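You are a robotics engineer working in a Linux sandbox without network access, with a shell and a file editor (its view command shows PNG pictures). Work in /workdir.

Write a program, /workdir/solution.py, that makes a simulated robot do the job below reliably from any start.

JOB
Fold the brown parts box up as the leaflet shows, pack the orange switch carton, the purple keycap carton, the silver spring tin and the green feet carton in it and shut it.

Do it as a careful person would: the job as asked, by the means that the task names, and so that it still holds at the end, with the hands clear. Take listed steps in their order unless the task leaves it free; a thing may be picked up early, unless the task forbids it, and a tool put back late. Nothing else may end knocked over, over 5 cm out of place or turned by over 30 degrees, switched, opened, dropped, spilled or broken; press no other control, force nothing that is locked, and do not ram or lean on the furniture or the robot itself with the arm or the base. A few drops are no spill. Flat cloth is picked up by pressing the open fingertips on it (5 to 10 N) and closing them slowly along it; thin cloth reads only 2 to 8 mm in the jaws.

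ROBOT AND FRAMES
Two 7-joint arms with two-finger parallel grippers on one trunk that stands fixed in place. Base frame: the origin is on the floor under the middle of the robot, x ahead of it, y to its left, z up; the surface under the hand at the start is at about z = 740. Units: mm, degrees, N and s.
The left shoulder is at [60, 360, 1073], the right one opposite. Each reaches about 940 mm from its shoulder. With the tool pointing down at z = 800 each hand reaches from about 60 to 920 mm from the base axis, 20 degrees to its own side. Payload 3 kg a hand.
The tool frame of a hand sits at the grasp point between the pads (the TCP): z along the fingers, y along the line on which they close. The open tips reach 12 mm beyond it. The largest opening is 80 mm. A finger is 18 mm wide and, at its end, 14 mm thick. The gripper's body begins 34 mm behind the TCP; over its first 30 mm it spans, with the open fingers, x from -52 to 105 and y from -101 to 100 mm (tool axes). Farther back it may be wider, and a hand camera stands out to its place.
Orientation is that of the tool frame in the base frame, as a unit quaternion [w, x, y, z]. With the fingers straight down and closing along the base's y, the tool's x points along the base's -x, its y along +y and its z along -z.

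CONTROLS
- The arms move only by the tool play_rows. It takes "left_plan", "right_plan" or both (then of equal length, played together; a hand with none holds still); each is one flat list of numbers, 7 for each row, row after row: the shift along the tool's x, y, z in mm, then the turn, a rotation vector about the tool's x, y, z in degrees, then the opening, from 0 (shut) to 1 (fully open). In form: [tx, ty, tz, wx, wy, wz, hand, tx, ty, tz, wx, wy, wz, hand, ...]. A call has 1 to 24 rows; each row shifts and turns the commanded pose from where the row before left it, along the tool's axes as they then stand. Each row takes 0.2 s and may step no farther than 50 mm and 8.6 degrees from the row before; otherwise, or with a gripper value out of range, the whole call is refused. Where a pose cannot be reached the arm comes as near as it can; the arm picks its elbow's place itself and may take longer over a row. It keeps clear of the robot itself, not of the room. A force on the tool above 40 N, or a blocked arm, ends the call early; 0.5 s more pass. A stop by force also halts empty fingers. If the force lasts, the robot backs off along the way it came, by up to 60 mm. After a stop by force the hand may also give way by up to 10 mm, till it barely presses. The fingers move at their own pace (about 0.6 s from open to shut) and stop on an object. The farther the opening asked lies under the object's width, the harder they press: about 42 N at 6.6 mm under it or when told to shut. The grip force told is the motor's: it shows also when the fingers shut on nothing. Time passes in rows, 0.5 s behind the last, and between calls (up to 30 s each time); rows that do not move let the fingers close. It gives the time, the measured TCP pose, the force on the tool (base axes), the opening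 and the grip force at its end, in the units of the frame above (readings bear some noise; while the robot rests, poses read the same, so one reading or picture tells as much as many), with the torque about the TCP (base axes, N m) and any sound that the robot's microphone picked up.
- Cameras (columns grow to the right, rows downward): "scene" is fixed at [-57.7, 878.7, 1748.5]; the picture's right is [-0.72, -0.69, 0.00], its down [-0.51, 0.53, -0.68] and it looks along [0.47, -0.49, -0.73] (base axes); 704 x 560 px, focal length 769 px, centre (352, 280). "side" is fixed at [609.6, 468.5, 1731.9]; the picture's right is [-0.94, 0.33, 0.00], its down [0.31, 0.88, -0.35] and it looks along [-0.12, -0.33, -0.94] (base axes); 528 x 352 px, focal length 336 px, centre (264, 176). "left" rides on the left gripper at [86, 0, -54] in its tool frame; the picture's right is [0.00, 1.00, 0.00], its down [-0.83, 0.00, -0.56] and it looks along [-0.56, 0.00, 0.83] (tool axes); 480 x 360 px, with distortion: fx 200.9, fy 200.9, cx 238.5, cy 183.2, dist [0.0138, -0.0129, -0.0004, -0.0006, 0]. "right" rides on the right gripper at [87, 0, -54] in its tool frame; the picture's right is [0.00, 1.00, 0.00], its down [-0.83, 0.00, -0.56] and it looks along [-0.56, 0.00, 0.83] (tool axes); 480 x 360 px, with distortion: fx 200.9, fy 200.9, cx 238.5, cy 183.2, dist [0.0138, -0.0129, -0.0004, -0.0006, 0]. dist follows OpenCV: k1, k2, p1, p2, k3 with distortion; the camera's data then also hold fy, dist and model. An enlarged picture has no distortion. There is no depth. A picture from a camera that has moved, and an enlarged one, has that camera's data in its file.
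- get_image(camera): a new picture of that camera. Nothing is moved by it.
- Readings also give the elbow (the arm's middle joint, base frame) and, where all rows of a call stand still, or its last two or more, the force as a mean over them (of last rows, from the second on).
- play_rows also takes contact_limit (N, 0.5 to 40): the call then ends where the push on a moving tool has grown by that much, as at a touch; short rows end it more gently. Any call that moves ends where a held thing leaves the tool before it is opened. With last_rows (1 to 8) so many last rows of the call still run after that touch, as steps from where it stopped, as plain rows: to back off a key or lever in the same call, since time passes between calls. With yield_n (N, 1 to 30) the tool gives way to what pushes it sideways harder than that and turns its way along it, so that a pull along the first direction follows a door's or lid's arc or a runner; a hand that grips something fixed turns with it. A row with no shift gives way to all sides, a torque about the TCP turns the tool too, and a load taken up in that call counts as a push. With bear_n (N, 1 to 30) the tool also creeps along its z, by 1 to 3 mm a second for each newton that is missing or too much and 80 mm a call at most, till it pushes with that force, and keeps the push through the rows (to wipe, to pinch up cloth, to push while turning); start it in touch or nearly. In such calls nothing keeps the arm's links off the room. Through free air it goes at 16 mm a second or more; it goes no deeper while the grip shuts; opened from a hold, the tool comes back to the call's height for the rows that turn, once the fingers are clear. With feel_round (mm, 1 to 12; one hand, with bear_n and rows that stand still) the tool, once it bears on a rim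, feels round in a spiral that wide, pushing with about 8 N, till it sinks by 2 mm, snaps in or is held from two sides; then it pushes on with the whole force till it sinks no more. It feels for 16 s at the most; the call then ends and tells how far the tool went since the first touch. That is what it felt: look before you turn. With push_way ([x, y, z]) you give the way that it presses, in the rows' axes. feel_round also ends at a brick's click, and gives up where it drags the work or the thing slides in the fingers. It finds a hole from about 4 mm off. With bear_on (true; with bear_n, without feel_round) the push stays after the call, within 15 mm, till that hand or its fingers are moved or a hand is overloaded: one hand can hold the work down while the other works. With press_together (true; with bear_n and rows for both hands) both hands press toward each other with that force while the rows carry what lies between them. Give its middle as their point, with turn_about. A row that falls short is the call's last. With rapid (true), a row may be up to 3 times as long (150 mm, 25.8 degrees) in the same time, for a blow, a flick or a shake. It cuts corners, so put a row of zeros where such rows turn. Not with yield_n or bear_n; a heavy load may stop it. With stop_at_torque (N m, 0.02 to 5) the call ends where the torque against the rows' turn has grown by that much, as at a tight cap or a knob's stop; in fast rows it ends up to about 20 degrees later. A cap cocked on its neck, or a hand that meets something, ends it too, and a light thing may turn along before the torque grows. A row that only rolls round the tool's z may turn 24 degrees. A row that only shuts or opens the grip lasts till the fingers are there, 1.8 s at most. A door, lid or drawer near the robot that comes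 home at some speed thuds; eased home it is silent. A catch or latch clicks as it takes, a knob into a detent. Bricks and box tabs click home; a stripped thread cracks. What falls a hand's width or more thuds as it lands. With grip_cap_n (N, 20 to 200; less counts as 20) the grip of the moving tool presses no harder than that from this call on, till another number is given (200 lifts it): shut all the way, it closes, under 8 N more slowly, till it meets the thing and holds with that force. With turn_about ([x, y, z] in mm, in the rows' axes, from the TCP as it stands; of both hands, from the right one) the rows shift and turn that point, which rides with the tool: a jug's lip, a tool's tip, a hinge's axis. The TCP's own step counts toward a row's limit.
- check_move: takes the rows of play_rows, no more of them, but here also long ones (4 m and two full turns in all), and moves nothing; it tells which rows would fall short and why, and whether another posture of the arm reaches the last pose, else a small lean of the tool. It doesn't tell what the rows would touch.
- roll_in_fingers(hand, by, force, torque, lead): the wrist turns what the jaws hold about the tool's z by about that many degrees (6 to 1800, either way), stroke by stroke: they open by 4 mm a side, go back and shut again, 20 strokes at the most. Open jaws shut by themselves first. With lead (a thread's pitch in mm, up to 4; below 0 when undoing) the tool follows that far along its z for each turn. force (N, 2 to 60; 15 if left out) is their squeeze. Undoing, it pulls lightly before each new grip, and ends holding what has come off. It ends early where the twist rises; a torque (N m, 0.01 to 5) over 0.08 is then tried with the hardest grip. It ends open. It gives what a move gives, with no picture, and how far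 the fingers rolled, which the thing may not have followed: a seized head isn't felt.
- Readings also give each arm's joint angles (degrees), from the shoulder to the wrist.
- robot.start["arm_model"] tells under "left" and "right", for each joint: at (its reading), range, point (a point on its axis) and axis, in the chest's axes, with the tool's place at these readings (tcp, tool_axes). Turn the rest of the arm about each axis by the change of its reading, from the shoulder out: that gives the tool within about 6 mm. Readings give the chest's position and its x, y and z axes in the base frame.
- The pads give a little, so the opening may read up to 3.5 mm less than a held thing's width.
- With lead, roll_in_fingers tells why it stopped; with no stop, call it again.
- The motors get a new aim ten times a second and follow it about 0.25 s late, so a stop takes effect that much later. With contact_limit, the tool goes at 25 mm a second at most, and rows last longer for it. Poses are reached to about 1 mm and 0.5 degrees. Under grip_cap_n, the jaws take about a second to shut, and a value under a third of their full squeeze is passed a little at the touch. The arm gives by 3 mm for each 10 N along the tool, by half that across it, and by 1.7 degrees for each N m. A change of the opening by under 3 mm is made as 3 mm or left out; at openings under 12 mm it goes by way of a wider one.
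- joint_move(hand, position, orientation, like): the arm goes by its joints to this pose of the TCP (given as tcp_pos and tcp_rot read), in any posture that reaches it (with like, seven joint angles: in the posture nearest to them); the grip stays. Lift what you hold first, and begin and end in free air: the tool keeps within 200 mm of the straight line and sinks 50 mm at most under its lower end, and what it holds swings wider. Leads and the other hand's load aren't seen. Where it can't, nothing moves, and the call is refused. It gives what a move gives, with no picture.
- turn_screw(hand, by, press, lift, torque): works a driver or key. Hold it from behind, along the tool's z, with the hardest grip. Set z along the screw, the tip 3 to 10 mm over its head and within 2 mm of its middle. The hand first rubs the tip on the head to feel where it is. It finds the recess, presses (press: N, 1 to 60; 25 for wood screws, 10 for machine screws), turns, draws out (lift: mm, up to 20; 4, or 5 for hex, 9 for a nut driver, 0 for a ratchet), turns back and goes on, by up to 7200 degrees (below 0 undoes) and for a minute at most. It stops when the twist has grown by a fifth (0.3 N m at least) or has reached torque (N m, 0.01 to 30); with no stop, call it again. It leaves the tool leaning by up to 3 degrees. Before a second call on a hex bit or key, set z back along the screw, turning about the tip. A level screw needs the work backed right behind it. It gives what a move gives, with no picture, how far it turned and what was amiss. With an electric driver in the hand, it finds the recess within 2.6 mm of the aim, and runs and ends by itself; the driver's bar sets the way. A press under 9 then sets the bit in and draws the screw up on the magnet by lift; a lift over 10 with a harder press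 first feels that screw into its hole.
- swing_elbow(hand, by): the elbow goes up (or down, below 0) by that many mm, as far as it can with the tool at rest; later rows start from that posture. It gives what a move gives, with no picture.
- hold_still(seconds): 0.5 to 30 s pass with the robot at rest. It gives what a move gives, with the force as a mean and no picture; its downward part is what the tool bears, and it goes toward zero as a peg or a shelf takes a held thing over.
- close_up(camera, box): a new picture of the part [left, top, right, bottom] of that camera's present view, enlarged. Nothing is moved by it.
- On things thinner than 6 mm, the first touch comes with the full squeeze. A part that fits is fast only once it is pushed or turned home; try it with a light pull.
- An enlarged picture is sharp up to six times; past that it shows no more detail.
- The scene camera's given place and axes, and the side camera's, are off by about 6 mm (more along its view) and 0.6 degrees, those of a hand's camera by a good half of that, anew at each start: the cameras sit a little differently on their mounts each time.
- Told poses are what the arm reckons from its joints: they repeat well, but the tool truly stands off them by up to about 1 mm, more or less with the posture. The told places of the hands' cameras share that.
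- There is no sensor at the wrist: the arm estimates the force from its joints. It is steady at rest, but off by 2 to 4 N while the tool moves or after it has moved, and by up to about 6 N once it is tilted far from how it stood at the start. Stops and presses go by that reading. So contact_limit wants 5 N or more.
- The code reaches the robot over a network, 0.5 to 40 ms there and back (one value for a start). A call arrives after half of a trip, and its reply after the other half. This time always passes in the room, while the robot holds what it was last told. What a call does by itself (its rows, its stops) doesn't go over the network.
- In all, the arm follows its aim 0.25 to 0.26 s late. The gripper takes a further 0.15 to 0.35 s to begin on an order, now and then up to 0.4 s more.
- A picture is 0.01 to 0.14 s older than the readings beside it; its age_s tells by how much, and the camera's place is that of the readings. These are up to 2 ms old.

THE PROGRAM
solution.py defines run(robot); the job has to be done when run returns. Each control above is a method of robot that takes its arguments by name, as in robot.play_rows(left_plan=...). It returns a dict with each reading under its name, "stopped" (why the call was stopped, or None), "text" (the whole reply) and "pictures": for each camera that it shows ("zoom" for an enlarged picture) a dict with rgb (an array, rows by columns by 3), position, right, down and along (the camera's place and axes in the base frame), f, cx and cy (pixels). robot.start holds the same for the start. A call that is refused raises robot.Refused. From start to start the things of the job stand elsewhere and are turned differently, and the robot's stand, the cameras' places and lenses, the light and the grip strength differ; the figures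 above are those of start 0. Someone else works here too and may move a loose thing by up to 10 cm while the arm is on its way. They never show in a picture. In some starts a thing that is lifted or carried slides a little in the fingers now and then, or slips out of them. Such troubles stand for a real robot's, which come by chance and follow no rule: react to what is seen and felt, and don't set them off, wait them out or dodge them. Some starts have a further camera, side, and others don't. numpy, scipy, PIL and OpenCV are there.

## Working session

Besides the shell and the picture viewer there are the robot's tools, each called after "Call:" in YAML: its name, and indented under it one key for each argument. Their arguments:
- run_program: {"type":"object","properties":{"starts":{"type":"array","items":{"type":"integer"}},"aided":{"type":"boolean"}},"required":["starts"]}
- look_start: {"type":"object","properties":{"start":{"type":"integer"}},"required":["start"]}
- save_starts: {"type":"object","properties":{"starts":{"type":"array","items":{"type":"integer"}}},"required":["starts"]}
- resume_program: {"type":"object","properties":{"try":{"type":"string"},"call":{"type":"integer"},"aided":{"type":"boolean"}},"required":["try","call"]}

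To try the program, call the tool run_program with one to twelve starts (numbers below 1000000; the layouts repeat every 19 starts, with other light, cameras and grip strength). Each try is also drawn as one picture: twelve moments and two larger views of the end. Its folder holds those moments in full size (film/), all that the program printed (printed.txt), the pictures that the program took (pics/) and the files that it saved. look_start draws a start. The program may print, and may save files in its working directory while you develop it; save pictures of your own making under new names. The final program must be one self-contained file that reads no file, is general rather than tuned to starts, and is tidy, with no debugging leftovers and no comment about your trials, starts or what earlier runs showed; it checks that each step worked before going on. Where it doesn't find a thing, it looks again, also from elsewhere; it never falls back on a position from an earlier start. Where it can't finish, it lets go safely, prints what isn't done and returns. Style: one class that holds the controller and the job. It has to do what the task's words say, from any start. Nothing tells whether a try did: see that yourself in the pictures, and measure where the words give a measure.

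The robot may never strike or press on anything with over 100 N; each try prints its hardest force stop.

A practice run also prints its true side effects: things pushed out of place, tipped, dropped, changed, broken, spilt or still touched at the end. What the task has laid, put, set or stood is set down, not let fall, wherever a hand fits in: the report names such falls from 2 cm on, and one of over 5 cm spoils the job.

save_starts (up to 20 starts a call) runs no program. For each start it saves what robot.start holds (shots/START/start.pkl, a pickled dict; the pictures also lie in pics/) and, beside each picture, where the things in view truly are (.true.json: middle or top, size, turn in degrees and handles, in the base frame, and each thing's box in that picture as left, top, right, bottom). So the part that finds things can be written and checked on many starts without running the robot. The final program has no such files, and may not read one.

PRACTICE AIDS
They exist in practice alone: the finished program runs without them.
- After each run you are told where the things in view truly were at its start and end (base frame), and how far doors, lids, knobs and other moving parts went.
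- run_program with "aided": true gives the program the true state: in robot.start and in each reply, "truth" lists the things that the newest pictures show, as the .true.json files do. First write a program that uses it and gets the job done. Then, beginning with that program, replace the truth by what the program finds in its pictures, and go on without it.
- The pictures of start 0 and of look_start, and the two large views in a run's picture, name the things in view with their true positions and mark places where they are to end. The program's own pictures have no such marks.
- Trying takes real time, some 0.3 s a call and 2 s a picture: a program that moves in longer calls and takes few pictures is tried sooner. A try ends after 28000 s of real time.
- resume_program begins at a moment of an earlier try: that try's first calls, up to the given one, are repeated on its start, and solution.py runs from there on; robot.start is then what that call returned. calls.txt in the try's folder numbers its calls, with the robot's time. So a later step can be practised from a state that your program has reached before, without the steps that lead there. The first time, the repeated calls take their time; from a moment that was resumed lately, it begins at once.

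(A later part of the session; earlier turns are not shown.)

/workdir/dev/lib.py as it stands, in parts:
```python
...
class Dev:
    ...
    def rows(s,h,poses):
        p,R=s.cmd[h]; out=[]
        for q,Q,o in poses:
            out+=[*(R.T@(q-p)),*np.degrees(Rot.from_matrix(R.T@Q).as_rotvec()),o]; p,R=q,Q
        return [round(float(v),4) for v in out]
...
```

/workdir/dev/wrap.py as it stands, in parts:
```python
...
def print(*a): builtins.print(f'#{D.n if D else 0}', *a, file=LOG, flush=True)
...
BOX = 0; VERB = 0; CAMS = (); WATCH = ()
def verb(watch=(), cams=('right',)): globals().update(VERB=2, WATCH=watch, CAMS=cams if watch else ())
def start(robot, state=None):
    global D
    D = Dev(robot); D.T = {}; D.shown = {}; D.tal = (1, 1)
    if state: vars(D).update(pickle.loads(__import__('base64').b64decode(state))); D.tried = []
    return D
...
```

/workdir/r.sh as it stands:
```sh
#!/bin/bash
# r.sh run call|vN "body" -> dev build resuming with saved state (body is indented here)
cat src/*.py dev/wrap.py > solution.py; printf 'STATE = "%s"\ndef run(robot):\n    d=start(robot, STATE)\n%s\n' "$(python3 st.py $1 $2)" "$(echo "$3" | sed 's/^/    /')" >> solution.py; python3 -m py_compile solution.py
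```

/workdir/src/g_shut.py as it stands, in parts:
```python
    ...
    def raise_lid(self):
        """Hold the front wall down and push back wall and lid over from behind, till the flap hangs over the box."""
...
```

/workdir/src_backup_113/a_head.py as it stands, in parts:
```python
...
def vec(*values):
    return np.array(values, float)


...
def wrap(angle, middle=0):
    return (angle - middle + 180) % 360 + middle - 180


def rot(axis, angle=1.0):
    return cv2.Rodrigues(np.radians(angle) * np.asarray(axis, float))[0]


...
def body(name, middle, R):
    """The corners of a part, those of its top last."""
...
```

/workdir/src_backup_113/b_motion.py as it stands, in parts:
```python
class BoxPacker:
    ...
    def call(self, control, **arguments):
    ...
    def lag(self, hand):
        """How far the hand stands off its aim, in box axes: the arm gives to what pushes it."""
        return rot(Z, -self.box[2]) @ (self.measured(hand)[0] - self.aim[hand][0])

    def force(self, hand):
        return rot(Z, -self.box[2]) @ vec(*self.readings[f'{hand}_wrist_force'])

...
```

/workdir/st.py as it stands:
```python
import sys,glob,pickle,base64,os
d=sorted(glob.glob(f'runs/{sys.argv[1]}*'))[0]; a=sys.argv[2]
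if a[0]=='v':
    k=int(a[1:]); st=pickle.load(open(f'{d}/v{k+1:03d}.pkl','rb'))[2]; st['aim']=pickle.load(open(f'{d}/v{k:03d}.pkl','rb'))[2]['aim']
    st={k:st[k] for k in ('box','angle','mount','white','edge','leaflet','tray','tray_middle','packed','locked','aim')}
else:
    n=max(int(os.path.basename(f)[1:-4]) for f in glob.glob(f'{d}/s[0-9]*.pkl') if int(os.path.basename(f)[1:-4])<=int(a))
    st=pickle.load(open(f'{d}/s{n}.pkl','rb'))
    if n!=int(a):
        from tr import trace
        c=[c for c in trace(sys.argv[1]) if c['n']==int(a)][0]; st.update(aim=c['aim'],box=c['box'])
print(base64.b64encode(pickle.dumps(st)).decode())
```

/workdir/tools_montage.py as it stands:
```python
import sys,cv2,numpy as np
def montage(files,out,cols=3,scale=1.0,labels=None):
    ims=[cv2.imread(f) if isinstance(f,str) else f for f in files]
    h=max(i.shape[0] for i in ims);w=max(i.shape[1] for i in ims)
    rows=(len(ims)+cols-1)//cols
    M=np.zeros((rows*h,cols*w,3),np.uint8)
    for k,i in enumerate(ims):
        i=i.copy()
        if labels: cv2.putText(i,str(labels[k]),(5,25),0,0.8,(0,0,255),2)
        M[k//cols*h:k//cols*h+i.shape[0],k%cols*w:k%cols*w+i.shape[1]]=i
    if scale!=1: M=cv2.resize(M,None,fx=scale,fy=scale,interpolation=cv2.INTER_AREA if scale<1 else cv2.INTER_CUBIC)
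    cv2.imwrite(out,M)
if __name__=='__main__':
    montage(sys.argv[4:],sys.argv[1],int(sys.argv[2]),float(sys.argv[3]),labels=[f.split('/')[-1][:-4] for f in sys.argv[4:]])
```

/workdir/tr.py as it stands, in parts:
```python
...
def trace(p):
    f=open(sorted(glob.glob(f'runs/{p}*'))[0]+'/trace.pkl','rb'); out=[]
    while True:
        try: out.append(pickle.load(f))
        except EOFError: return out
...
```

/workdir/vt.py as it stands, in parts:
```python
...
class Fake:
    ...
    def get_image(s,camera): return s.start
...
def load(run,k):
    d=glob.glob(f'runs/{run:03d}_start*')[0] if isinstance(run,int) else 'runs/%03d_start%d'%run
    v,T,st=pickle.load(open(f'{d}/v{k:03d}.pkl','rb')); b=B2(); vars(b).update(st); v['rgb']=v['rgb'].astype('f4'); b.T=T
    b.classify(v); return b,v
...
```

View /workdir/runs/121_start5002/film.png

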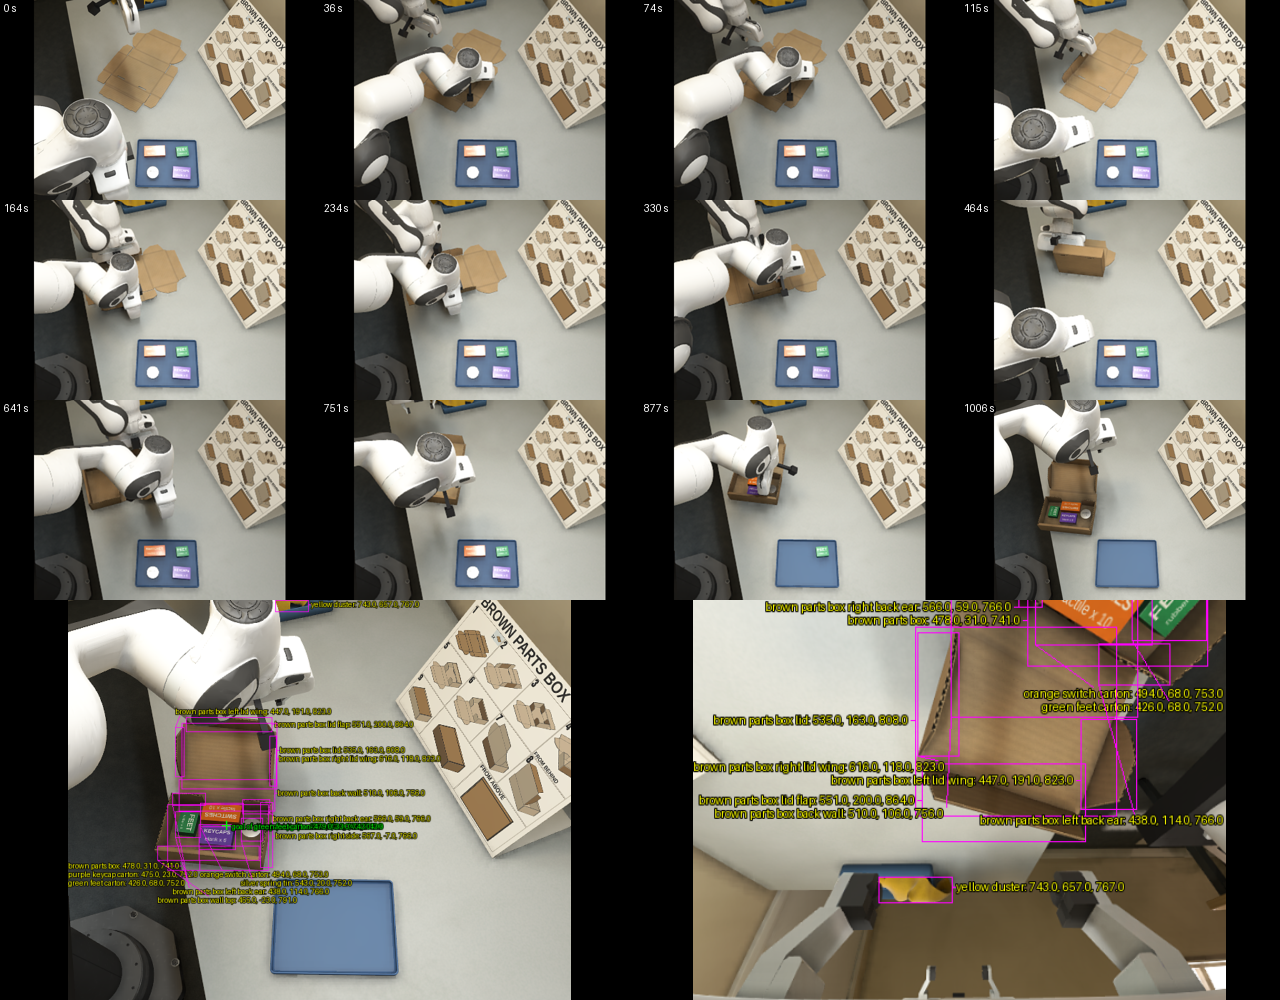

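```bash
cd /workdir && python3 tr.py 121_start5006 19 36 | cut -c1-220; python3 tr.py 121_start5006 33 33 x | tail -32 | cut -c1-200; PYTHONPATH=$PYTHONPATH:. python3 tmp/arms4.py 121_; python3 - <<'EOF'
from tr import *
for c in trace('121_start5002'):
    if 571<=c['n']<=581 and 'right_wrist_force' in c['reply']: print(c['n'],c['reply']['right_wrist_force'],c['reply']['left_wrist_force'],c['reply']['time'])
EOF
ls runs/121_start5002/s*.pkl | tail -4
```

```text
#19 can_play check_move every row is in reach:
#20 stand_aside l5 [-225 -236 218] lag[0.3 -0.8 -0.6] w80.1 F[-3 2 2]
#21 hover r8 [195 35 118] lag[-0.7 0 0] w80.1 F[-1 -1 -1]
#22 hover l8 [-62 -1 77] lag[0.1 0.4 -0.4] w48.0 F[-2 2 2]
#25 pin l2 [-62 -1 10] lag[0.5 0.4 0.4] w48.0 F[-3 1 3]
#26 pin l5 [-62 -1 6] lag[0.3 0.4 0.8] w48.0 F[-2 0 6]
#27 pin l5 [-62 -1 -3] lag[0.3 0.4 8.9] w48.0 F[2 -2 28]
#28 pin l1 [-62 -1 -3] lag[0.3 0.4 8.9] w48.0 F[2 -2 28]
#29 hover r2 [151 35 76] lag[0 0.6 0.6] w80.1 F[0 -0 -1]
#30 lift_edge r3 [112 35 7] lag[0.6 -0.3 0.2] w80.1 F[-0 -0 -1]
#31 lift_edge r7 [112 35 0] lag[0.4 0.2 2.3] w80.1 F[0 0 1]
#32 lift_edge r13 [101 35 2] lag[2.4 0.5 0.7] w80.1 F[8 1 2]
#33 lift_edge r13 [88 35 29] lag[12.6 0.6 -26.9] w80.1 F[0 1 -0] stopped:stopped in row 3 (left hand): the force on the tool passed its limit a
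#34 let_go l1 [-62 -1 -3] lag[-3.5 0.1 9.4] w79.9 F[-4 1 6]
#35 let_go l2 [-62 -1 12] lag[-3.1 0.6 8.8] w80.1 F[-3 0 2]
#36 let_go l7 [-62 -1 82] lag[-3 0.4 8.3] w80.1 F[-2 1 2]
#33 lift_edge r13 [88 35 29] lag[12.6 0.6 -26.9] w80.1 F[0 1 -0] stopped:stopped in row 3 (left hand): the force on the tool passed its limit a
time: 44.5
left_tcp_pos: [511.8, 314.3, 757.8]
left_tcp_rot: [0.145, 0.583, 0.793, -0.106]
left_wrist_force: [3.2, 1.5, 2.1]
left_ft_torque: [-0.22, 0.24, -0.12]
left_gripper_width: 48.0
left_grip_force: 0.1
left_joint angles: [-15.3, 27.1, 21.5, 141.1, 59.3, 11.3, -127.4]
left_elbow: [273.1, 387.1, 1319.2]
right_tcp_pos: [426.6, 163.1, 754.3]
right_tcp_rot: [-0.013, 0.931, -0.365, 0.007]
right_wrist_force: [0.4, -0.5, -0.2]
right_ft_torque: [-0.01, -0.03, -0.04]
right_gripper_width: 80.1
right_grip_force: 0.1
right_joint angles: [49.6, 43.6, 5.3, 105.6, -8.1, 29.5, -76.8]
right_elbow: [234.0, -144.1, 1245.0]
right joints allow a turn about the tool's z of: [230.0, -160.0]
chest position: [-0.2, 0.2, 1073.0]
chest axes: [[1.0, 0.0, 0.0], [0.0, 1.0, -0.0001], [0.0, 0.0001, 1.0]]
stops so far: 1, the hardest at 40 N
stopped in row 3 (left hand): the force on the tool passed its limit at 40 N (the readings are from after the stop); the commanded pose is now the measured one
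121_5000 3  | 3 #328 lift 1-1 p41,36 | 3 #369 wait 1-1 p36,31 | 7 #410 crea 1-1 p4,18 | 9 #135 unpi 1-1 p48,76
121_5001 4  | 3 #329 lift 1-1 p40,35 | 8 #388 crea 1-1 p4,17 | 10 #133 fold 1-1 p51,76 | 12 #176 unpi 1-1 p34,59
121_5002 5  | 6 #328 lift 1-1 p32,35 | 6 #389 wait 1-1 p-1,16 | 10 #135 unpi 1-1 p40,63 | 15 #177 unpi 1-1 p24,50
121_5003 6  | 4 #406 lift 1-1 p20,29 | 4 #330 lift 1-1 p32,30 | 6 #471 crea 1-1 p14,23 | 7 #133 fold 1-1 p41,63
121_5004 7  | 3 #328 lift 1-1 p40,33 | 4 #387 crea 1-1 p2,17 | 8 #131 fold 1-1 p53,78 | 10 #176 unpi 1-1 p29,56
121_5005 8  | 2 #328 lift 1-1 p40,35 | 4 #387 crea 1-1 p6,19 | 7 #133 fold 1-1 p48,75 | 10 #33 lift 1-1 p10,38
121_5006 9  | 3 #355 lift 1-1 p39,33 | 5 #414 crea 1-1 p3,17 | 8 #161 unpi 1-1 p47,76 | 10 #203 unpi 1-1 p30,59
121_5007 10  | 2 #330 lift 1-1 p38,34 | 7 #370 lift 1-1 p32,44 | 9 #134 wait 1-1 p58,84 | 13 #178 unpi 1-1 p36,60
121_5008 11  | 4 #346 wait 1-1 p36,28 | 5 #387 crea 1-1 p2,17 | 8 #131 fold 1-1 p54,82 | 11 #175 fold 1-1 p31,58
121_5009 12  | 3 #331 lift 1-1 p39,34 | 6 #391 wait 1-1 p4,17 | 9 #137 unpi 1-1 p48,75 | 13 #178 fold 1-1 p33,59
572 [3.7, -1.3, 0.9] [-0.4, 0.0, -1.0] 924.2
573 [4.8, 1.7, 10.5] [-0.3, -0.1, -1.0] 925.9
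574 [5.7, 1.1, 9.6] [0.3, 0.3, -1.0] 931.3
575 [5.1, 1.5, 10.3] [0.7, 0.1, 0.1] 932.6
576 [6.1, 1.7, 10.0] [2.1, 0.8, -0.6] 934.8
577 [1.9, -1.3, 1.6] [0.9, 0.6, -1.1] 940.1
578 [1.8, -1.3, 1.4] [0.8, 1.8, -0.8] 940.8
579 [3.5, -1.5, 1.5] [-0.2, 1.3, 0.0] 944.1
580 [2.4, 0.0, -0.2] [-0.3, 0.5, 0.1] 946.8
581 [2.1, 0.1, -0.5] [1.0, 0.2, 0.5] 948.3
runs/121_start5002/s539.pkl
runs/121_start5002/s568.pkl
runs/121_start5002/s62.pkl
runs/121_start5002/s79.pkl
```

```bash
cd /workdir && cat > tmp/body.txt <<'EOF'
mv=d.move
def move(hand, poses, *a, **k):
    if hand=='left' and len(poses)>8:
        for p in poses:
            mv(hand,[p],*a,**k); print('   R lag',d.lag('right'),'F',d.force('right'),'L F',d.force('left'))
    else: mv(hand,poses,*a,**k)
d.move=move
with suppress(Impasse, Setback):
    verb(('back wall','lid','wall top'),('scene','right')); globals().update(BOX=1)
    d.untouched=False; d.raise_lid()
EOF
./r.sh 121_start5002 568 "$(cat tmp/body.txt)"
```

```text
(no output)
```

Call:
resume_program:
  try: "121_start5002"
  call: 568
  aided: true

```text
start 5002: the program ran to its end; ended at 959 s after 96 calls; force stops 0; side effects: parts box lid is still touched; picture: runs/122_start5002/film.png
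truly, at the start (base frame, mm): brown parts box middle [642.0, 201.0, 741.0], turned -47.0 degrees; orange switch carton middle [608.0, -155.0, 754.0], turned -15.0 degrees; brown parts box inside top [643.0, 203.0, 743.0], turned -47.0 degrees; purple keycap carton middle [675.0, -257.0, 753.0], turned -22.0 degrees; silver spring tin middle [580.0, -226.0, 753.0], turned -18.0 degrees; green feet carton middle [703.0, -186.0, 753.0], turned -12.0 degrees; blue order tray middle [639.0, -205.0, 746.0], turned -18.0 degrees; brown parts box front wall middle [578.0, 143.0, 741.0], turned to -0.0 degrees (shut 90.0, open 0.0); brown parts box wall top middle [558.0, 124.0, 741.0], turned to -0.0 degrees (shut 90.0, open 0.0); brown parts box back wall middle [705.0, 260.0, 741.0], turned to -0.0 degrees (shut 90.0, open 0.0); brown parts box inner wall middle [538.0, 105.0, 741.0], turned to -0.0 degrees (shut 90.0, open 0.0); brown parts box right side middle [724.0, 113.0, 741.0], turned to 0.0 degrees (shut 90.0, open 0.0); brown parts box left side middle [559.0, 290.0, 741.0], turned to 0.0 degrees (shut 90.0, open 0.0); brown parts box right front ear middle [660.0, 53.0, 741.0], turned to -0.0 degrees (shut 90.0, open 0.0); brown parts box left front ear middle [495.0, 231.0, 741.0], turned to -0.0 degrees (shut 90.0, open 0.0); brown parts box right back ear middle [787.0, 171.0, 741.0], turned to 0.0 degrees (shut 90.0, open 0.0)
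truly, at the end (base frame, mm): brown parts box middle [494.0, 65.0, 741.0], turned -24.0 degrees; orange switch carton middle [507.0, 97.0, 753.0], turned 159.0 degrees; brown parts box inside top [495.0, 67.0, 743.0], turned -24.0 degrees; purple keycap carton middle [490.0, 57.0, 752.0], turned -23.0 degrees; silver spring tin middle [561.0, 59.0, 752.0], turned -16.0 degrees; green feet carton middle [440.0, 100.0, 752.0], turned -114.0 degrees; brown parts box lid middle [542.0, 174.0, 830.0], turned to 2.1 degrees (shut 90.0, open 0.0); brown parts box lid flap middle [551.0, 194.0, 896.0], turned to 57.2 degrees (shut 90.0, open 0.0); brown parts box left lid wing middle [453.0, 199.0, 842.0], turned to 91.1 degrees (shut 90.0, open 0.0); brown parts box back wall middle [524.0, 134.0, 762.0], turned to 55.8 degrees (shut 90.0, open 0.0); brown parts box right front ear middle [532.0, -16.0, 766.0], turned to 89.6 degrees (shut 90.0, open 0.0); brown parts box right side middle [582.0, 26.0, 766.0], turned to 89.2 degrees (shut 90.0, open 0.0); brown parts box left back ear middle [455.0, 148.0, 766.0], turned to 86.9 degrees (shut 90.0, open 0.0); brown parts box right lid wing middle [620.0, 125.0, 842.0], turned to 91.1 degrees (shut 90.0, open 0.0); brown parts box wall top middle [470.0, 12.0, 791.0], turned to 89.1 degrees (shut 90.0, open 0.0); brown parts box right back ear middle [581.0, 92.0, 766.0], turned to 86.9 degrees (shut 90.0, open 0.0)
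truly, parts that move: brown parts box front wall turns from 90 (shut) to 0 (open) degrees: -0 at the start, -0 to 91.1 on the way, 89.4 at the end; brown parts box wall top turns from 90 (shut) to 0 (open) degrees: -0 at the start, -0 to 92.4 on the way, 89.1 at the end; brown parts box back wall turns from 90 (shut) to 0 (open) degrees: -0 at the start, -1.2 to 90.6 on the way, 55.8 at the end; brown parts box inner wall turns from 90 (shut) to 0 (open) degrees: -0 at the start, -0 to 107.7 on the way, 90 at the end; brown parts box right side turns from 90 (shut) to 0 (open) degrees: 0 at the start, 0 to 139 on the way, 89.2 at the end; brown parts box left side turns from 90 (shut) to 0 (open) degrees: 0 at the start, 0 to 138.1 on the way, 89.2 at the end; brown parts box right front ear turns from 90 (shut) to 0 (open) degrees: -0 at the start, -9.3 to 144.3 on the way, 89.6 at the end; brown parts box left front ear turns from 90 (shut) to 0 (open) degrees: -0 at the start, -7.4 to 145.5 on the way, 89.6 at the end
```

```bash
cd /workdir && cut -c1-150 runs/122_start5002/log.txt
```

```text
#1 r [ 97.  -51.8 121.5] lag [ 0.7 -0.5  0. ] 79.4 bw=19.7 wt=89.0  [534 151 741 -25   0]
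#2 r [ 97.  -51.8  60.2] lag [ 0.1 -0.   0. ] 79.4 bw=19.7 wt=89.0  [534 151 741 -25   0]
#3 r [ 97.  -51.8  51.2] lag [-0.4  0.5  4.3] 79.4 bw=19.8 wt=89.1  [534 151 742 -25   0]
#4 l [-22.  282.9 191.9] lag [-0.5  0.2  0. ] 31.9 bw=19.8 wt=89.1  [534 150 742 -25   0]
#5 l [-22.  282.9  35. ] lag [0.6 0.9 1. ] 31.9 lid=-0.2 wt=89.1  [534 150 742 -25   0]
#6 l [-22.  202.9  35. ] lag [0.2 0.9 0.1] 31.9 lid=-0.2 wt=89.1  [534 150 742 -25   0]
#7 l [-22.  200.3  41.8] lag [-0.   0.1 -0.9] 31.9 lid=-0.2 wt=89.1  [534 150 742 -25   0]
#7    R lag [-0.8  0.6  3.8] F [ 4.9  2.5 12.5] L F [ 0.7 -0.2 -2.3]
#8 l [-22.  196.   52.1] lag [ 0.2  1.2 -0.1] 31.9 lid=-0.2 wt=89.1  [534 150 742 -25   0]
#8    R lag [-0.8  0.6  3.7] F [ 4.9  2.2 12.5] L F [ 2.2  1.  -3. ]
#9 l [-22.  190.9  62.1] lag [-0.2  0.1 -0.4] 31.9 lid=-0.1 wt=89.1  [534 150 742 -25   1]
#9    R lag [-0.9  0.5  3.7] F [ 4.7  2.5 11.5] L F [-0.7  1.2 -1.3]
#10 l [-22.  185.   71.6] lag [ 0.1  0.6 -0.7] 31.9 lid=0.3 wt=89.1  [534 150 743 -25   1]
#10    R lag [-0.9  0.4  3.5] F [ 5.   2.2 11.4] L F [ 0.7  0.6 -2.5]
#11 l [-22.  178.3  80.7] lag [ 0.   0.3 -0.4] 31.9 lid=0.8 wt=89.1  [534 150 743 -25   1]
#11    R lag [-1.   0.3  3.3] F [ 5.1  2.5 10. ] L F [ 1.2  1.4 -1.3]
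#12 l [-22.  170.6  89.4] lag [ 0.1  0.7 -0.3] 31.9 lid=1.2 wt=89.1  [534 150 742 -25   1]
#12    R lag [-0.8  0.4  3.2] F [ 4.4  1.6 11. ] L F [ 0.8  1.1 -2.2]
#13 l [-22.  162.2  97.6] lag [-0.6  0.3 -0.4] 31.9 lid=1.6 wt=89.1  [534 150 743 -25   1]
#13    R lag [-0.8  0.4  3.2] F [ 4.5  1.6 10.8] L F [-0.5  1.5 -1.9]
#14 l [-22.  153.2 105. ] lag [ 0.   0.8 -0.6] 31.9 lid=2.1 wt=89.1  [533 150 743 -25   1]
#14    R lag [-0.8  0.4  3.2] F [ 3.6  1.2 10.7] L F [ 1.   2.  -1.5]
#15 l [-22.  143.6 111.6] lag [-0.6  0.6 -0.3] 31.9 lid=2.7 wt=89.1  [533 150 743 -25   1]
#15    R lag [-0.9  0.3  3.2] F [ 4.2  1.5 10.4] L F [ 1.   1.8 -1.8]
#16 l [-22.  133.4 117.5] lag [-0.4  1.  -0.8] 31.9 bw=56.9 lid=3.2 wt=89.1  [533 150 743 -25   1]
#16    R lag [-0.8  0.4  3.1] F [ 3.8  0.8 12.3] L F [ 0.4  1.8 -0.3]
#17 l [-22.  122.5 121.6] lag [ 0.1  0.8 -0.3] 31.9 bw=61.3 lid=3.7 wt=89.1  [533 150 743 -25   1]
#17    R lag [-0.8  0.2  3.1] F [ 3.6  0.7 12.4] L F [ 3.3  1.5 -1.1]
#18 l [-22.  110.9 123.5] lag [-0.4  1.2 -0.9] 31.9 bw=65.7 lid=4.3 wt=89.1  [533 150 743 -25   1]
#18    R lag [-0.9  0.3  3.1] F [ 3.6  0.5 12.1] L F [ 1.6  2.  -1. ]
#19 l [-22.   99.4 124.4] lag [-0.   1.   0.2] 31.9 bw=70.3 lid=4.8 wt=89.1  [533 150 743 -25   1]
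#19    R lag [-0.8  0.2  3.1] F [ 3.3 -0.2 12.1] L F [ 0.8  3.6 -1.8]
#20 l [-22.   88.1 124.2] lag [ 0.   1.2 -0.3] 31.9 bw=74.7 lid=5.2 wt=89.1  [533 150 743 -25   1]
#20    R lag [-0.8  0.2  3.1] F [ 3.3  0.2 12.2] L F [-0.7  1.5 -0.5]
#21 l [-22.   77.1 123.1] lag [-0.5  0.7 -0.5] 31.9 bw=79.3 lid=5.6 wt=89.1  [533 150 743 -25   2]
#21    R lag [-0.9  0.3  3. ] F [ 3.3  0.3 11.7] L F [ 1.   1.2 -0.1]
#22 l [-22.   67.1 120. ] lag [-0.5  1.   0.5] 31.9 bw=83.5 lid=5.8 wt=89.1  [533 150 743 -25   2]
#22    R lag [-0.9  0.1  2.9] F [ 3.3  0.2 12.3] L F [ 0.4  2.4 -1.7]
#23 l [-22.   59.  114.4] lag [ 0.1  1.1 -0.2] 31.9 bw=87.5 lid=5.8 wt=89.1  [533 149 743 -25   2]
#23    R lag [-0.8  0.2  2.9] F [ 2.9  0.6 12.4] L F [0.6 1.9 0. ]
#24 l [-22.   51.8 108.3] lag [-0.2  1.   0.1] 31.9 bw=90.5 lid=7.2 wt=89.1  [533 149 743 -25   2]
#24    R lag [-0.8 -0.   2.9] F [ 3.1 -0.2 12.6] L F [ 0.2  3.  -1.3]
#25 l [-22.   45.7 101.9] lag [-0.3  1.6  0.2] 31.9 bw=90.5 lid=12.7 wt=89.1  [532 149 743 -25   2]
#25    R lag [-0.9 -0.5  2.8] F [ 3.  -0.7 13. ] L F [0.3 3.5 0.4]
#26 l [-22.   41.1  97.3] lag [ 0.1  0.8 -0.3] 31.9 bw=60.6 lid=2.8 wt=89.1  [500  80 741 -24   0]
#26    R lag [-0.3  0.2 -1.1] F [1.9 0.1 1. ] L F [-0.6  1.1 -0.7]
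#27 l [-22.   37.3  93. ] lag [-0.4  0.6 -0.8] 31.9 bw=60.1 lid=2.7 wt=89.1  [499  77 741 -24   0]
#27    R lag [-0.2  0.3 -0.7] F [ 1.9 -0.   0.9] L F [-0.1  1.4 -0.1]
#28 l [-22.   34.3  88.7] lag [ 0.4  0.9 -0.6] 31.9 bw=59.4 lid=2.6 wt=89.1  [498  75 741 -24   0]
#28    R lag [-0.2  0.1 -0.7] F [ 2.1 -0.2  0.7] L F [ 0.6  1.6 -0.2]
#29 l [-22.   32.3  85.7] lag [-0.5  0.6  0. ] 31.9 bw=58.9 lid=2.5 wt=89.1  [498  73 741 -24   0]
#29    R lag [-0.2  0.2 -0.8] F [2.1 0.1 0.8] L F [ 0.9  1.4 -0.1]
#30 l [-22.   29.8  83.6] lag [ 0.2  1.2 -0.4] 31.9 bw=57.5 lid=2.5 wt=89.1  [496  70 741 -24   0]
#30    R lag [-0.2  0.2 -0.8] F [1.9 0.1 1. ] L F [ 1.4  1.5 -0.7]
#31 l [-22.   27.4  81.3] lag [ 0.3  1.5 -0.5] 31.9 bw=57.1 lid=2.4 wt=89.1  [495  69 741 -24   0]
#31    R lag [-0.2  0.2 -0.7] F [2.3 0.1 0.8] L F [ 1.5  2.  -0.6]
#32 r [  97.  -133.8  106.2] lag [ 0.2 -0.6 -0.7] 79.4 bw=55.8 lid=2.1 wt=89.1  [494  65 741 -24   0]
```

```bash
cd /workdir && cat > tmp/h1.py <<'EOF'
from vt import *
from tr import trace
import os,sys
for d in [d for p in sys.argv[1:] for d in sorted(glob.glob(f'runs/{p}*'))]:
    if not os.path.exists(d+'/trace.pkl'): continue
    T=trace(os.path.basename(d)); C=[c for c in T if c['who'][0]=='raise_lid']
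    if not C: continue
    k=sum(c['control']=='get_image' for c in T if c['n']<C[0]['n']); v,Tr,st=pickle.load(open(f'{d}/v{k:03d}.pkl','rb'))
    t=Tr['brown parts box']; b=st['box']; B=rot(Z,-b[2]); e=B@vec(t['centre'][0]-b[0],t['centre'][1]-b[1],0)
    w=Tr['wall top']; wy=(B@(vec(*w['centre'])-vec(b[0],b[1],740)))
    lag=lambda c:B@(vec(*c['reply']['right_tcp_pos'])-c['aim']['right'][0])
    print(d[5:],'true-est',e[:2],'yaw',round(wrap(t['yaw']-b[2]),1),'wt',wy[1:],w['now'],'lag',*[lag(c)[1:] for c in (C[1],C[-2])])
EOF
PYTHONPATH=$PYTHONPATH:. python3 tmp/h1.py 121 104 097
```

```text
121_start5000 true-est [0.2 0.7] yaw -0.1 wt [-57.9  51. ] 87.2 lag [1.  6.2] [1.  6.2]
121_start5001 true-est [0.6 0. ] yaw 0.6 wt [-58.6  51. ] 86.4 lag [0.9 6.3] [0.9 6.3]
121_start5002 true-est [-1.5 -2.1] yaw -0.5 wt [-60.3  51. ] 89.0 lag [0.3 4. ] [-0.5 -0.3]
121_start5004 true-est [ 0.5 -1.5] yaw -0.0 wt [-59.2  51. ] 87.3 lag [0.5 6.6] [0.3 6.6]
121_start5005 true-est [0.4 0.6] yaw 1.0 wt [-58.  51.] 86.6 lag [1.3 6.5] [0.8 6.5]
121_start5006 true-est [-1.1 -0.3] yaw 0.0 wt [-58.9  51. ] 85.8 lag [0.5 6.4] [0.6 6.3]
121_start5007 true-est [-0.3  0.1] yaw 0.1 wt [-58.5  51. ] 86.8 lag [1.  6.6] [0.7 6.5]
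121_start5008 true-est [-0.4 -0.7] yaw -0.4 wt [-59.3  51. ] 87.9 lag [0.4 6.3] [0.3 6.2]
121_start5009 true-est [1.2 0.3] yaw 0.6 wt [-58.3  51. ] 87.0 lag [0.3 6.5] [0.7 6.2]
104_start1009 true-est [-0.1 -0.4] yaw 0.4 wt [-58.5  51. ] 87.2 lag [0.5 6.1] [0.4 6.1]
104_start2005 true-est [-0.5 -0.7] yaw 0.1 wt [-59.3  51. ] 88.4 lag [0.9 6.3] [0.9 6.2]
104_start2006 true-est [ 0.4 -0.3] yaw 0.0 wt [-58.9  51. ] 85.8 lag [0.8 6.4] [0.9 6.2]
104_start2007 true-est [ 0.1 -0. ] yaw -0.1 wt [-58.6  51. ] 87.2 lag [0.6 7. ] [0.5 7. ]
104_start2008 true-est [-0.8 -0.4] yaw 1.4 wt [-59.  51.] 86.6 lag [0.8 6.5] [0.8 6.4]
104_start2009 true-est [ 1. -0.] yaw 0.5 wt [-58.6  51. ] 86.3 lag [0.1 6.5] [0.3 6.4]
104_start2010 true-est [ 0.6 -0.4] yaw 0.7 wt [-59.  51.] 87.1 lag [0.6 6. ] [0.6 5.9]
104_start2011 true-est [-0.7 -0.4] yaw -0.3 wt [-59.  51.] 88.5 lag [0.7 6.3] [0.5 6.2]
104_start2012 true-est [ 0.3 -0.2] yaw -0.1 wt [-58.8  51. ] 87.5 lag [0.7 5.7] [0.3 5.7]
104_start2013 true-est [1.8 0.6] yaw 0.8 wt [-58.  51.] 88.0 lag [0.6 6.5] [0.8 6.4]
097_start111 true-est [ 0.6 -1.5] yaw 0.1 wt [-60.  51.] 80.1 lag [1.2 7.4] [1.  7.3]
097_start131 true-est [-0.7  0.3] yaw -0.1 wt [-57.9  51. ] 80.0 lag [0.4 6.4] [0.6 6.3]
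097_start135 true-est [ 0.1 -1. ] yaw 0.4 wt [-59.6  51. ] 78.8 lag [0.8 7. ] [0.6 6.9]
097_start164 true-est [1.  0.9] yaw 1.1 wt [-57.7  51. ] 80.1 lag [1.  6.2] [0.7 6.1]
097_start184 true-est [1.5 0.3] yaw 0.4 wt [-58.3  51. ] 79.8 lag [0.9 6.5] [0.8 6.4]
097_start19 true-est [-0.5 -1. ] yaw 0.3 wt [-59.2  51. ] 79.7 lag [-0.  7.] [0.2 6.9]
097_start193 true-est [-0.9  1.1] yaw 1.2 wt [-57.9  51. ] 78.6 lag [0.2 6.6] [0.5 6.5]
097_start39 true-est [ 0.9 -0.3] yaw 0.0 wt [-58.9  51. ] 78.4 lag [0.5 7.3] [1.  7.2]
097_start64 true-est [-0.7  0.3] yaw 0.1 wt [-58.3  51. ] 76.8 lag [0.7 6.4] [0.7 6.3]
```

```bash
cd /workdir
python3 - <<'EOF'
from tr import *
for c in trace('121_start5006'):
    r=c['reply']
    if 25<=c['n']<=33 or 52<=c['n']<=62:
        if 'left_wrist_force' in r: print(c['n'],c['who'][0],'L',r['left_wrist_force'],r['left_ft_torque'],r['left_tcp_pos'],r['left_joint angles'],'R',r['right_wrist_force'])
EOF
cat tmp/arms.py | head -40; head -c 600 runs/113_start4008/calls.txt
```

```text
25 pin L [3.1, 1.5, 3.0] [-0.18, 0.29, 0.06] [509.5, 311.5, 761.6] [-15.2, 26.3, 21.7, 141.6, 59.5, 11.9, -127.3] R [0.2, 0.8, -1.6]
26 pin L [1.7, 1.7, 5.9] [-0.15, 0.17, -0.03] [509.6, 311.6, 757.5] [-15.5, 27.1, 22.0, 141.3, 60.0, 11.3, -128.0] R [-0.1, 0.9, -1.7]
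27 pin L [-3.3, -0.2, 28.3] [-0.1, 0.31, -0.02] [509.6, 311.6, 757.1] [-15.5, 27.2, 22.1, 141.2, 60.0, 11.1, -128.1] R [0.1, 1.1, -1.8]
28 pin L [-3.1, -0.1, 28.2] [-0.11, 0.31, 0.01] [509.6, 311.6, 757.1] [-15.5, 27.2, 22.0, 141.2, 60.0, 11.1, -128.1] R [0.0, 1.0, -1.9]
29 hover L [-3.1, -1.1, 28.7] [-0.1, 0.29, -0.01] [509.6, 311.6, 757.1] [-15.5, 27.2, 22.0, 141.2, 60.0, 11.1, -128.0] R [-0.5, 0.1, -1.0]
30 lift_edge L [-3.7, -0.5, 29.1] [-0.11, 0.31, 0.0] [509.7, 311.6, 757.1] [-15.5, 27.2, 22.0, 141.2, 60.0, 11.1, -128.1] R [-0.1, 0.4, -1.4]
31 lift_edge L [-3.2, -0.1, 28.5] [-0.1, 0.3, 0.02] [509.7, 311.6, 757.1] [-15.5, 27.2, 22.0, 141.2, 60.0, 11.1, -128.0] R [0.2, -0.2, 1.4]
32 lift_edge L [-0.2, 2.4, 26.9] [-0.18, 0.35, 0.01] [510.7, 312.5, 757.3] [-15.5, 27.3, 21.9, 141.1, 59.8, 11.1, -127.9] R [-5.0, -6.9, 2.2]
33 lift_edge L [3.2, 1.5, 2.1] [-0.22, 0.24, -0.12] [511.8, 314.3, 757.8] [-15.3, 27.1, 21.5, 141.1, 59.3, 11.3, -127.4] R [0.4, -0.5, -0.2]
52 pin L [1.2, 0.5, 1.1] [-0.02, 0.14, 0.0] [576.5, 433.5, 869.7] [-12.7, 14.7, 4.5, 133.2, -2.2, 32.2, -48.8] R [0.6, -0.8, 0.3]
53 pin L [1.1, 0.5, 1.1] [-0.02, 0.13, 0.0] [576.2, 433.4, 870.0] [-12.7, 14.7, 4.5, 133.2, -2.2, 32.2, -48.8] R [-3.8, -5.7, 16.9]
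54 pin L [1.1, 0.4, 1.2] [-0.01, 0.12, 0.0] [576.1, 433.4, 870.0] [-12.7, 14.7, 4.5, 133.2, -2.2, 32.2, -48.8] R [-5.0, -7.2, 21.1]
55 hover L [2.1, 1.7, 1.1] [-0.21, 0.21, 0.04] [546.4, 401.1, 828.0] [-11.7, 17.0, 6.2, 138.4, -0.2, 26.4, -47.8] R [-4.4, -6.3, 20.7]
56 lift_edge L [1.1, 0.7, 1.9] [-0.1, 0.07, 0.09] [520.5, 371.9, 758.8] [-8.1, 25.7, 5.4, 141.2, -2.1, 14.8, -43.5] R [-4.1, -6.2, 20.6]
57 lift_edge L [-0.3, 1.0, 5.7] [0.07, -0.22, -0.01] [521.2, 371.7, 754.3] [-7.5, 26.5, 4.8, 141.0, -2.5, 14.0, -42.9] R [-4.3, -6.0, 20.7]
58 lift_edge L [9.3, 14.9, 0.6] [-0.1, -0.08, -0.01] [516.1, 368.3, 754.5] [-6.7, 25.9, 4.5, 142.1, -2.5, 13.4, -42.0] R [-5.0, -7.0, 21.4]
59 lift_edge L [8.1, 11.4, 6.6] [0.32, 0.1, -0.03] [508.2, 359.7, 786.0] [-6.3, 19.7, 5.3, 145.2, -2.3, 16.3, -40.7] R [-4.7, -6.8, 21.2]
60 lift_edge L [0.1, 1.2, 1.3] [-0.1, 0.0, 0.01] [533.3, 385.7, 762.7] [-12.4, 26.5, 7.8, 137.3, 1.1, 20.8, -48.2] R [-4.8, -5.8, 20.8]
61 lift_edge L [0.6, 1.2, 1.8] [-0.21, 0.05, 0.1] [532.4, 385.5, 758.6] [-12.3, 27.1, 7.8, 137.2, 1.0, 20.2, -48.1] R [-4.9, -5.4, 21.0]
62 lift_edge L [7.0, 8.3, 3.3] [-0.12, 0.16, -0.03] [527.1, 379.7, 760.2] [-11.7, 26.3, 7.8, 138.7, 1.0, 19.1, -47.3] R [-4.8, -5.8, 20.8]
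from tr import *
import os,cv2
S=pickle.load(open(sorted(glob.glob('shots/*/start.pkl'))[0],'rb'))['arm_model']
def rot(a,t): return cv2.Rodrigues(np.radians(t)*np.array(a,float))[0]
def fk(h,q):
    m=S[h]; R=np.eye(3); t=np.zeros(3); P=[]; A=[]
    for p,a,q0,qq in zip(m['point'],m['axis'],m['at'],q):
        p=np.array(p); P.append(R@p+t); A.append(R@a); Q=rot(a,qq-q0); t=t+R@(p-Q@p); R=R@Q
    P.append(R@m['tcp']+t); return np.array(P)+[0,0,1073],np.array(A)
def chain(h,q):
    P,A=fk(h,q); z=(P[7]-P[6]); z=-A[6]
    flange=P[7]-207*z
    pts=[np.linspace(P[3],P[4],12),np.linspace(P[4],flange,4),np.linspace(flange,P[7]-90*z,5),np.linspace(P[4],P[4]+80*A[5],3),np.linspace(P[4],P[4]-80*A[5],3)]
    return pts,P,A
if __name__=='__main__':
  for d in sorted(sum((glob.glob(f'runs/{p}*') for p in sys.argv[1:]),[])):
    if not os.path.exists(d+'/trace.pkl'): continue
    out=[]
    for c in trace(d[5:]):
        r=c['reply']
        if 'left_elbow' not in r or c['control']=='get_image': continue
        L,PL,_=chain('left',r['left_joint angles']); R,PR,_=chain('right',r['right_joint angles'])
        D=np.array([[np.linalg.norm(a[:,None]-b,axis=2).min() for b in R[:3]] for a in L[:3]])
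        out.append((D.min(),c['n'],c['who'][0],np.unravel_index(D.argmin(),D.shape),r['left_joint angles'][5],r['right_joint angles'][5]))
    out.sort(); seen=[]; s=''
    for o in out:
        if all(abs(o[1]-n)>25 for n in seen):
            seen.append(o[1]); s+=f' | {o[0]:.0f} #{o[1]} {o[2][:9]} {o[3][0]}{o[3][1]} {o[4]:.0f},{o[5]:.0f}'
        if len(seen)==3: break
    print(d[5:],s)
1 3.4 s play_rows
2 3.4 s get_image
3 3.5 s get_image
4 5.0 s joint_move
5 6.0 s joint_move
6 6.7 s play_rows
7 6.8 s get_image
8 6.8 s get_image
9 10.2 s play_rows
10 10.2 s get_image
11 10.2 s get_image
12 15.7 s play_rows
13 19.2 s play_rows
14 19.3 s get_image
15 19.3 s get_image
16 23.0 s play_rows
17 25.9 s joint_move
18 26.7 s joint_move
19 26.8 s check_move
20 29.1 s play_rows
21 31.9 s play_rows
22 35.0 s play_rows
23 35.1 s get_image
24 35.1 s get_image
25 36.9 s play_rows
26 38.4 s play_rows
27 40.0 s play_rows
28 40.7 s play_rows
29 42.4 s play_rows
30 43.5 s play_rows
31 45.5 s pl
```

```bash
cd /workdir && python3 - <<'EOF'
from tr import *
T=trace('121_start5006'); c=T[32]; print(c['n'],np.array(c['args']['right_plan']).reshape(-1,7).round(1).tolist())
open('tmp/body.txt','w').write("rows=%r\n"%np.array(c['args']['right_plan']).reshape(-1,7).round(3).tolist()+'''for r in rows[:7]:
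    for k in range(2):
        a=d.call('play_rows',right_plan=[x/2 for x in r[:6]]+[r[6]])
        print(a['stopped'],a['left_wrist_force'],a['left_ft_torque'],a['left_tcp_pos'],a['left_joint angles'],a['right_wrist_force'],a['right_tcp_pos'])
d.robot.get_image(camera='scene'); d.robot.get_image(camera='left'); d.robot.get_image(camera='right')''')
EOF
./r.sh 121_start5006 32 "$(cat tmp/body.txt)"; python3 -c "
import pickle,glob
S=pickle.load(open(sorted(glob.glob('shots/*/start.pkl'))[0],'rb'))['arm_model']; print(S['left']['range'])"
```

```text
33 [[0.0, -3.1, 0.1, 0.0, 0.0, 0.0, 1.0], [0.0, 0.0, 0.0, 0.0, 0.0, 0.0, 1.0], [-0.0, -0.1, -2.0, 0.0, 0.0, 0.0, 1.0], [-0.0, -0.1, -2.0, 0.0, 0.0, 0.0, 1.0], [-0.0, -0.5, -2.8, 0.0, 0.0, 0.0, 1.0], [-0.0, -0.6, -2.8, 0.0, 0.0, 0.0, 1.0], [0.0, -0.8, -2.8, 0.0, 0.0, 0.0, 1.0], [-0.0, -1.0, -2.7, 0.0, 0.0, 0.0, 1.0], [0.0, -1.2, -2.6, 0.0, 0.0, 0.0, 1.0], [0.0, -1.4, -2.5, 0.0, 0.0, 0.0, 1.0], [-0.0, -1.6, -2.4, 0.0, 0.0, 0.0, 1.0], [0.0, -1.7, -2.3, 0.0, 0.0, 0.0, 1.0], [0.0, -1.9, -2.2, 0.0, 0.0, 0.0, 1.0]]
[[-164.0, 164.0], [-99.0, 99.0], [-164.0, 164.0], [6.0, 174.0], [-164.0, 164.0], [-33.0, 179.0], [-209.0, 119.0]]
```

Call:
resume_program:
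  try: "121_start5006"
  call: 32
  aided: true

```text
start 5006: the program ran to its end; ended at 54 s after 17 calls; force stops 0; side effects: parts box is still touched; parts box right side is still touched; parts box left side is still touched; picture: runs/123_start5006/film.png
truly, at the start (base frame, mm): brown parts box middle [470.0, 262.0, 741.0], turned -133.0 degrees; orange switch carton middle [456.0, -127.0, 754.0], turned -45.0 degrees; brown parts box inside top [471.0, 260.0, 743.0], turned -133.0 degrees; purple keycap carton middle [464.0, -248.0, 753.0], turned -52.0 degrees; silver spring tin middle [397.0, -174.0, 753.0], turned -48.0 degrees; green feet carton middle [523.0, -201.0, 753.0], turned -42.0 degrees; blue order tray middle [458.0, -186.0, 746.0], turned -48.0 degrees; brown parts box back wall middle [533.0, 202.0, 741.0], turned to -0.0 degrees (shut 90.0, open 0.0); brown parts box left back ear middle [615.0, 291.0, 741.0], turned to 0.0 degrees (shut 90.0, open 0.0); brown parts box left side middle [553.0, 350.0, 741.0], turned to 0.0 degrees (shut 90.0, open 0.0); brown parts box lid middle [591.0, 147.0, 741.0], turned to -0.0 degrees (shut 90.0, open 0.0); brown parts box left lid wing middle [669.0, 225.0, 741.0], turned to 0.0 degrees (shut 90.0, open 0.0); brown parts box front wall middle [407.0, 321.0, 741.0], turned to -0.0 degrees (shut 90.0, open 0.0); brown parts box left front ear middle [489.0, 410.0, 741.0], turned to -0.0 degrees (shut 90.0, open 0.0); brown parts box right back ear middle [449.0, 115.0, 741.0], turned to 0.0 degrees (shut 90.0, open 0.0); brown parts box lid flap middle [647.0, 94.0, 741.0], turned to 0.0 degrees (shut 90.0, open 0.0)
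truly, at the end (base frame, mm): brown parts box middle [473.0, 264.0, 741.0], turned -133.0 degrees; orange switch carton middle [456.0, -127.0, 754.0], turned -45.0 degrees; brown parts box inside top [474.0, 263.0, 743.0], turned -133.0 degrees; purple keycap carton middle [464.0, -248.0, 753.0], turned -52.0 degrees; green feet carton middle [523.0, -201.0, 753.0], turned -42.0 degrees; brown parts box right side middle [390.0, 176.0, 746.0], turned to 11.6 degrees (shut 90.0, open 0.0); brown parts box right back ear middle [453.0, 118.0, 746.0], turned to 0.1 degrees (shut 90.0, open 0.0); brown parts box left side middle [555.0, 353.0, 741.0], turned to 0.1 degrees (shut 90.0, open 0.0); brown parts box left front ear middle [491.0, 412.0, 742.0], turned to 0.0 degrees (shut 90.0, open 0.0); brown parts box front wall middle [410.0, 323.0, 742.0], turned to 0.0 degrees (shut 90.0, open 0.0); brown parts box left back ear middle [618.0, 294.0, 742.0], turned to 0.1 degrees (shut 90.0, open 0.0); brown parts box back wall middle [536.0, 205.0, 741.0], turned to 0.0 degrees (shut 90.0, open 0.0); brown parts box right front ear middle [326.0, 236.0, 746.0], turned to 0.0 degrees (shut 90.0, open 0.0); brown parts box wall top middle [389.0, 342.0, 742.0], turned to -0.0 degrees (shut 90.0, open 0.0); brown parts box right lid wing middle [522.0, 68.0, 742.0], turned to -0.0 degrees (shut 90.0, open 0.0); brown parts box inner wall middle [369.0, 361.0, 742.0], turned to -0.0 degrees (shut 90.0, open 0.0)
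truly, parts that move: brown parts box back wall turns from 90 (shut) to 0 (open) degrees: -0 at the start, -0 to 0.1 on the way, 0 at the end; brown parts box left back ear turns from 90 (shut) to 0 (open) degrees: 0 at the start, 0 to 0.1 on the way, 0.1 at the end; brown parts box left side turns from 90 (shut) to 0 (open) degrees: 0 at the start, 0 to 0.1 on the way, 0.1 at the end; brown parts box lid turns from 90 (shut) to 0 (open) degrees: -0 at the start, -0 to -0 on the way, -0 at the end; brown parts box left lid wing turns from 90 (shut) to 0 (open) degrees: 0 at the start, 0 to 0 on the way, 0 at the end; brown parts box front wall turns from 90 (shut) to 0 (open) degrees: -0 at the start, -0 to -0 on the way, 0 at the end; brown parts box left front ear turns from 90 (shut) to 0 (open) degrees: -0 at the start, -0 to -0 on the way, 0 at the end; brown parts box right back ear turns from 90 (shut) to 0 (open) degrees: 0 at the start, 0 to 0.1 on the way, 0.1 at the end
```

```bash
cd /workdir && cut -c1-230 runs/123_start5006/log.txt; ls runs/123_start5006/pics | tail
```

```text
#1 None [1.6, 4.0, 26.0] [-0.13, 0.48, 0.03] [511.1, 313.2, 757.1] [-15.4, 27.3, 21.8, 141.0, 59.7, 11.1, -127.8] [-5.9, -8.8, 3.4] [425.6, 161.8, 754.2]
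#2 None [3.3, 5.0, 25.9] [-0.18, 0.56, -0.02] [511.7, 313.8, 757.3] [-15.4, 27.3, 21.7, 141.0, 59.6, 11.1, -127.7] [-7.6, -10.5, 4.2] [426.2, 162.2, 754.2]
#3 None [3.5, 5.0, 25.0] [-0.17, 0.56, -0.03] [511.7, 313.8, 757.3] [-15.4, 27.3, 21.7, 141.0, 59.6, 11.1, -127.7] [-7.4, -10.3, 4.2] [426.2, 162.3, 754.2]
#4 None [3.6, 5.2, 24.9] [-0.17, 0.55, -0.02] [511.8, 313.9, 757.3] [-15.4, 27.3, 21.7, 141.0, 59.6, 11.1, -127.7] [-7.3, -10.2, 4.2] [426.3, 162.3, 754.2]
#5 None [3.6, 5.2, 25.0] [-0.16, 0.55, -0.03] [511.8, 313.9, 757.3] [-15.4, 27.3, 21.7, 141.0, 59.6, 11.1, -127.7] [-6.0, -9.1, 1.8] [426.3, 162.3, 754.2]
#6 None [3.7, 5.2, 25.0] [-0.17, 0.56, -0.02] [511.8, 313.9, 757.3] [-15.4, 27.3, 21.7, 141.0, 59.6, 11.1, -127.7] [-5.3, -8.6, 0.0] [426.3, 162.3, 754.3]
#7 None [3.6, 5.3, 25.3] [-0.17, 0.55, -0.02] [511.8, 313.9, 757.2] [-15.4, 27.3, 21.7, 141.0, 59.6, 11.1, -127.7] [-5.1, -8.1, -1.3] [426.2, 162.5, 754.8]
#8 None [3.6, 5.3, 25.2] [-0.17, 0.55, -0.01] [511.9, 314.0, 757.3] [-15.4, 27.3, 21.7, 141.0, 59.6, 11.1, -127.7] [-5.0, -8.1, -1.2] [426.4, 162.3, 755.3]
#9 None [3.8, 5.2, 24.9] [-0.16, 0.56, -0.02] [511.9, 314.0, 757.3] [-15.4, 27.3, 21.7, 141.0, 59.6, 11.1, -127.7] [-5.0, -8.2, -1.4] [426.5, 162.4, 757.1]
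#10 None [3.6, 5.3, 25.5] [-0.17, 0.56, -0.03] [511.9, 314.0, 757.2] [-15.4, 27.3, 21.7, 141.0, 59.6, 11.1, -127.7] [-4.6, -8.1, -2.0] [426.5, 162.7, 758.7]
#11 None [4.1, 5.3, 24.6] [-0.17, 0.56, -0.02] [511.9, 314.0, 757.3] [-15.4, 27.3, 21.7, 141.0, 59.6, 11.1, -127.7] [-5.1, -8.8, -1.8] [426.6, 162.8, 759.4]
#12 None [4.3, 5.6, 24.8] [-0.17, 0.57, 0.01] [512.0, 314.2, 757.3] [-15.4, 27.3, 21.7, 140.9, 59.6, 11.1, -127.7] [-6.1, -9.1, -1.8] [427.2, 162.6, 760.7]
#13 None [4.2, 5.7, 24.8] [-0.16, 0.57, -0.01] [512.1, 314.2, 757.3] [-15.4, 27.3, 21.7, 140.9, 59.6, 11.1, -127.7] [-5.5, -8.6, -1.4] [427.4, 163.0, 762.6]
#14 None [4.4, 5.9, 24.7] [-0.15, 0.57, -0.01] [512.1, 314.3, 757.3] [-15.4, 27.3, 21.6, 140.9, 59.5, 11.1, -127.7] [-5.9, -10.3, -2.0] [427.4, 163.5, 764.2]
057_scene.json
057_scene.png
058_left.json
058_left.png
059_right.json
059_right.png
```

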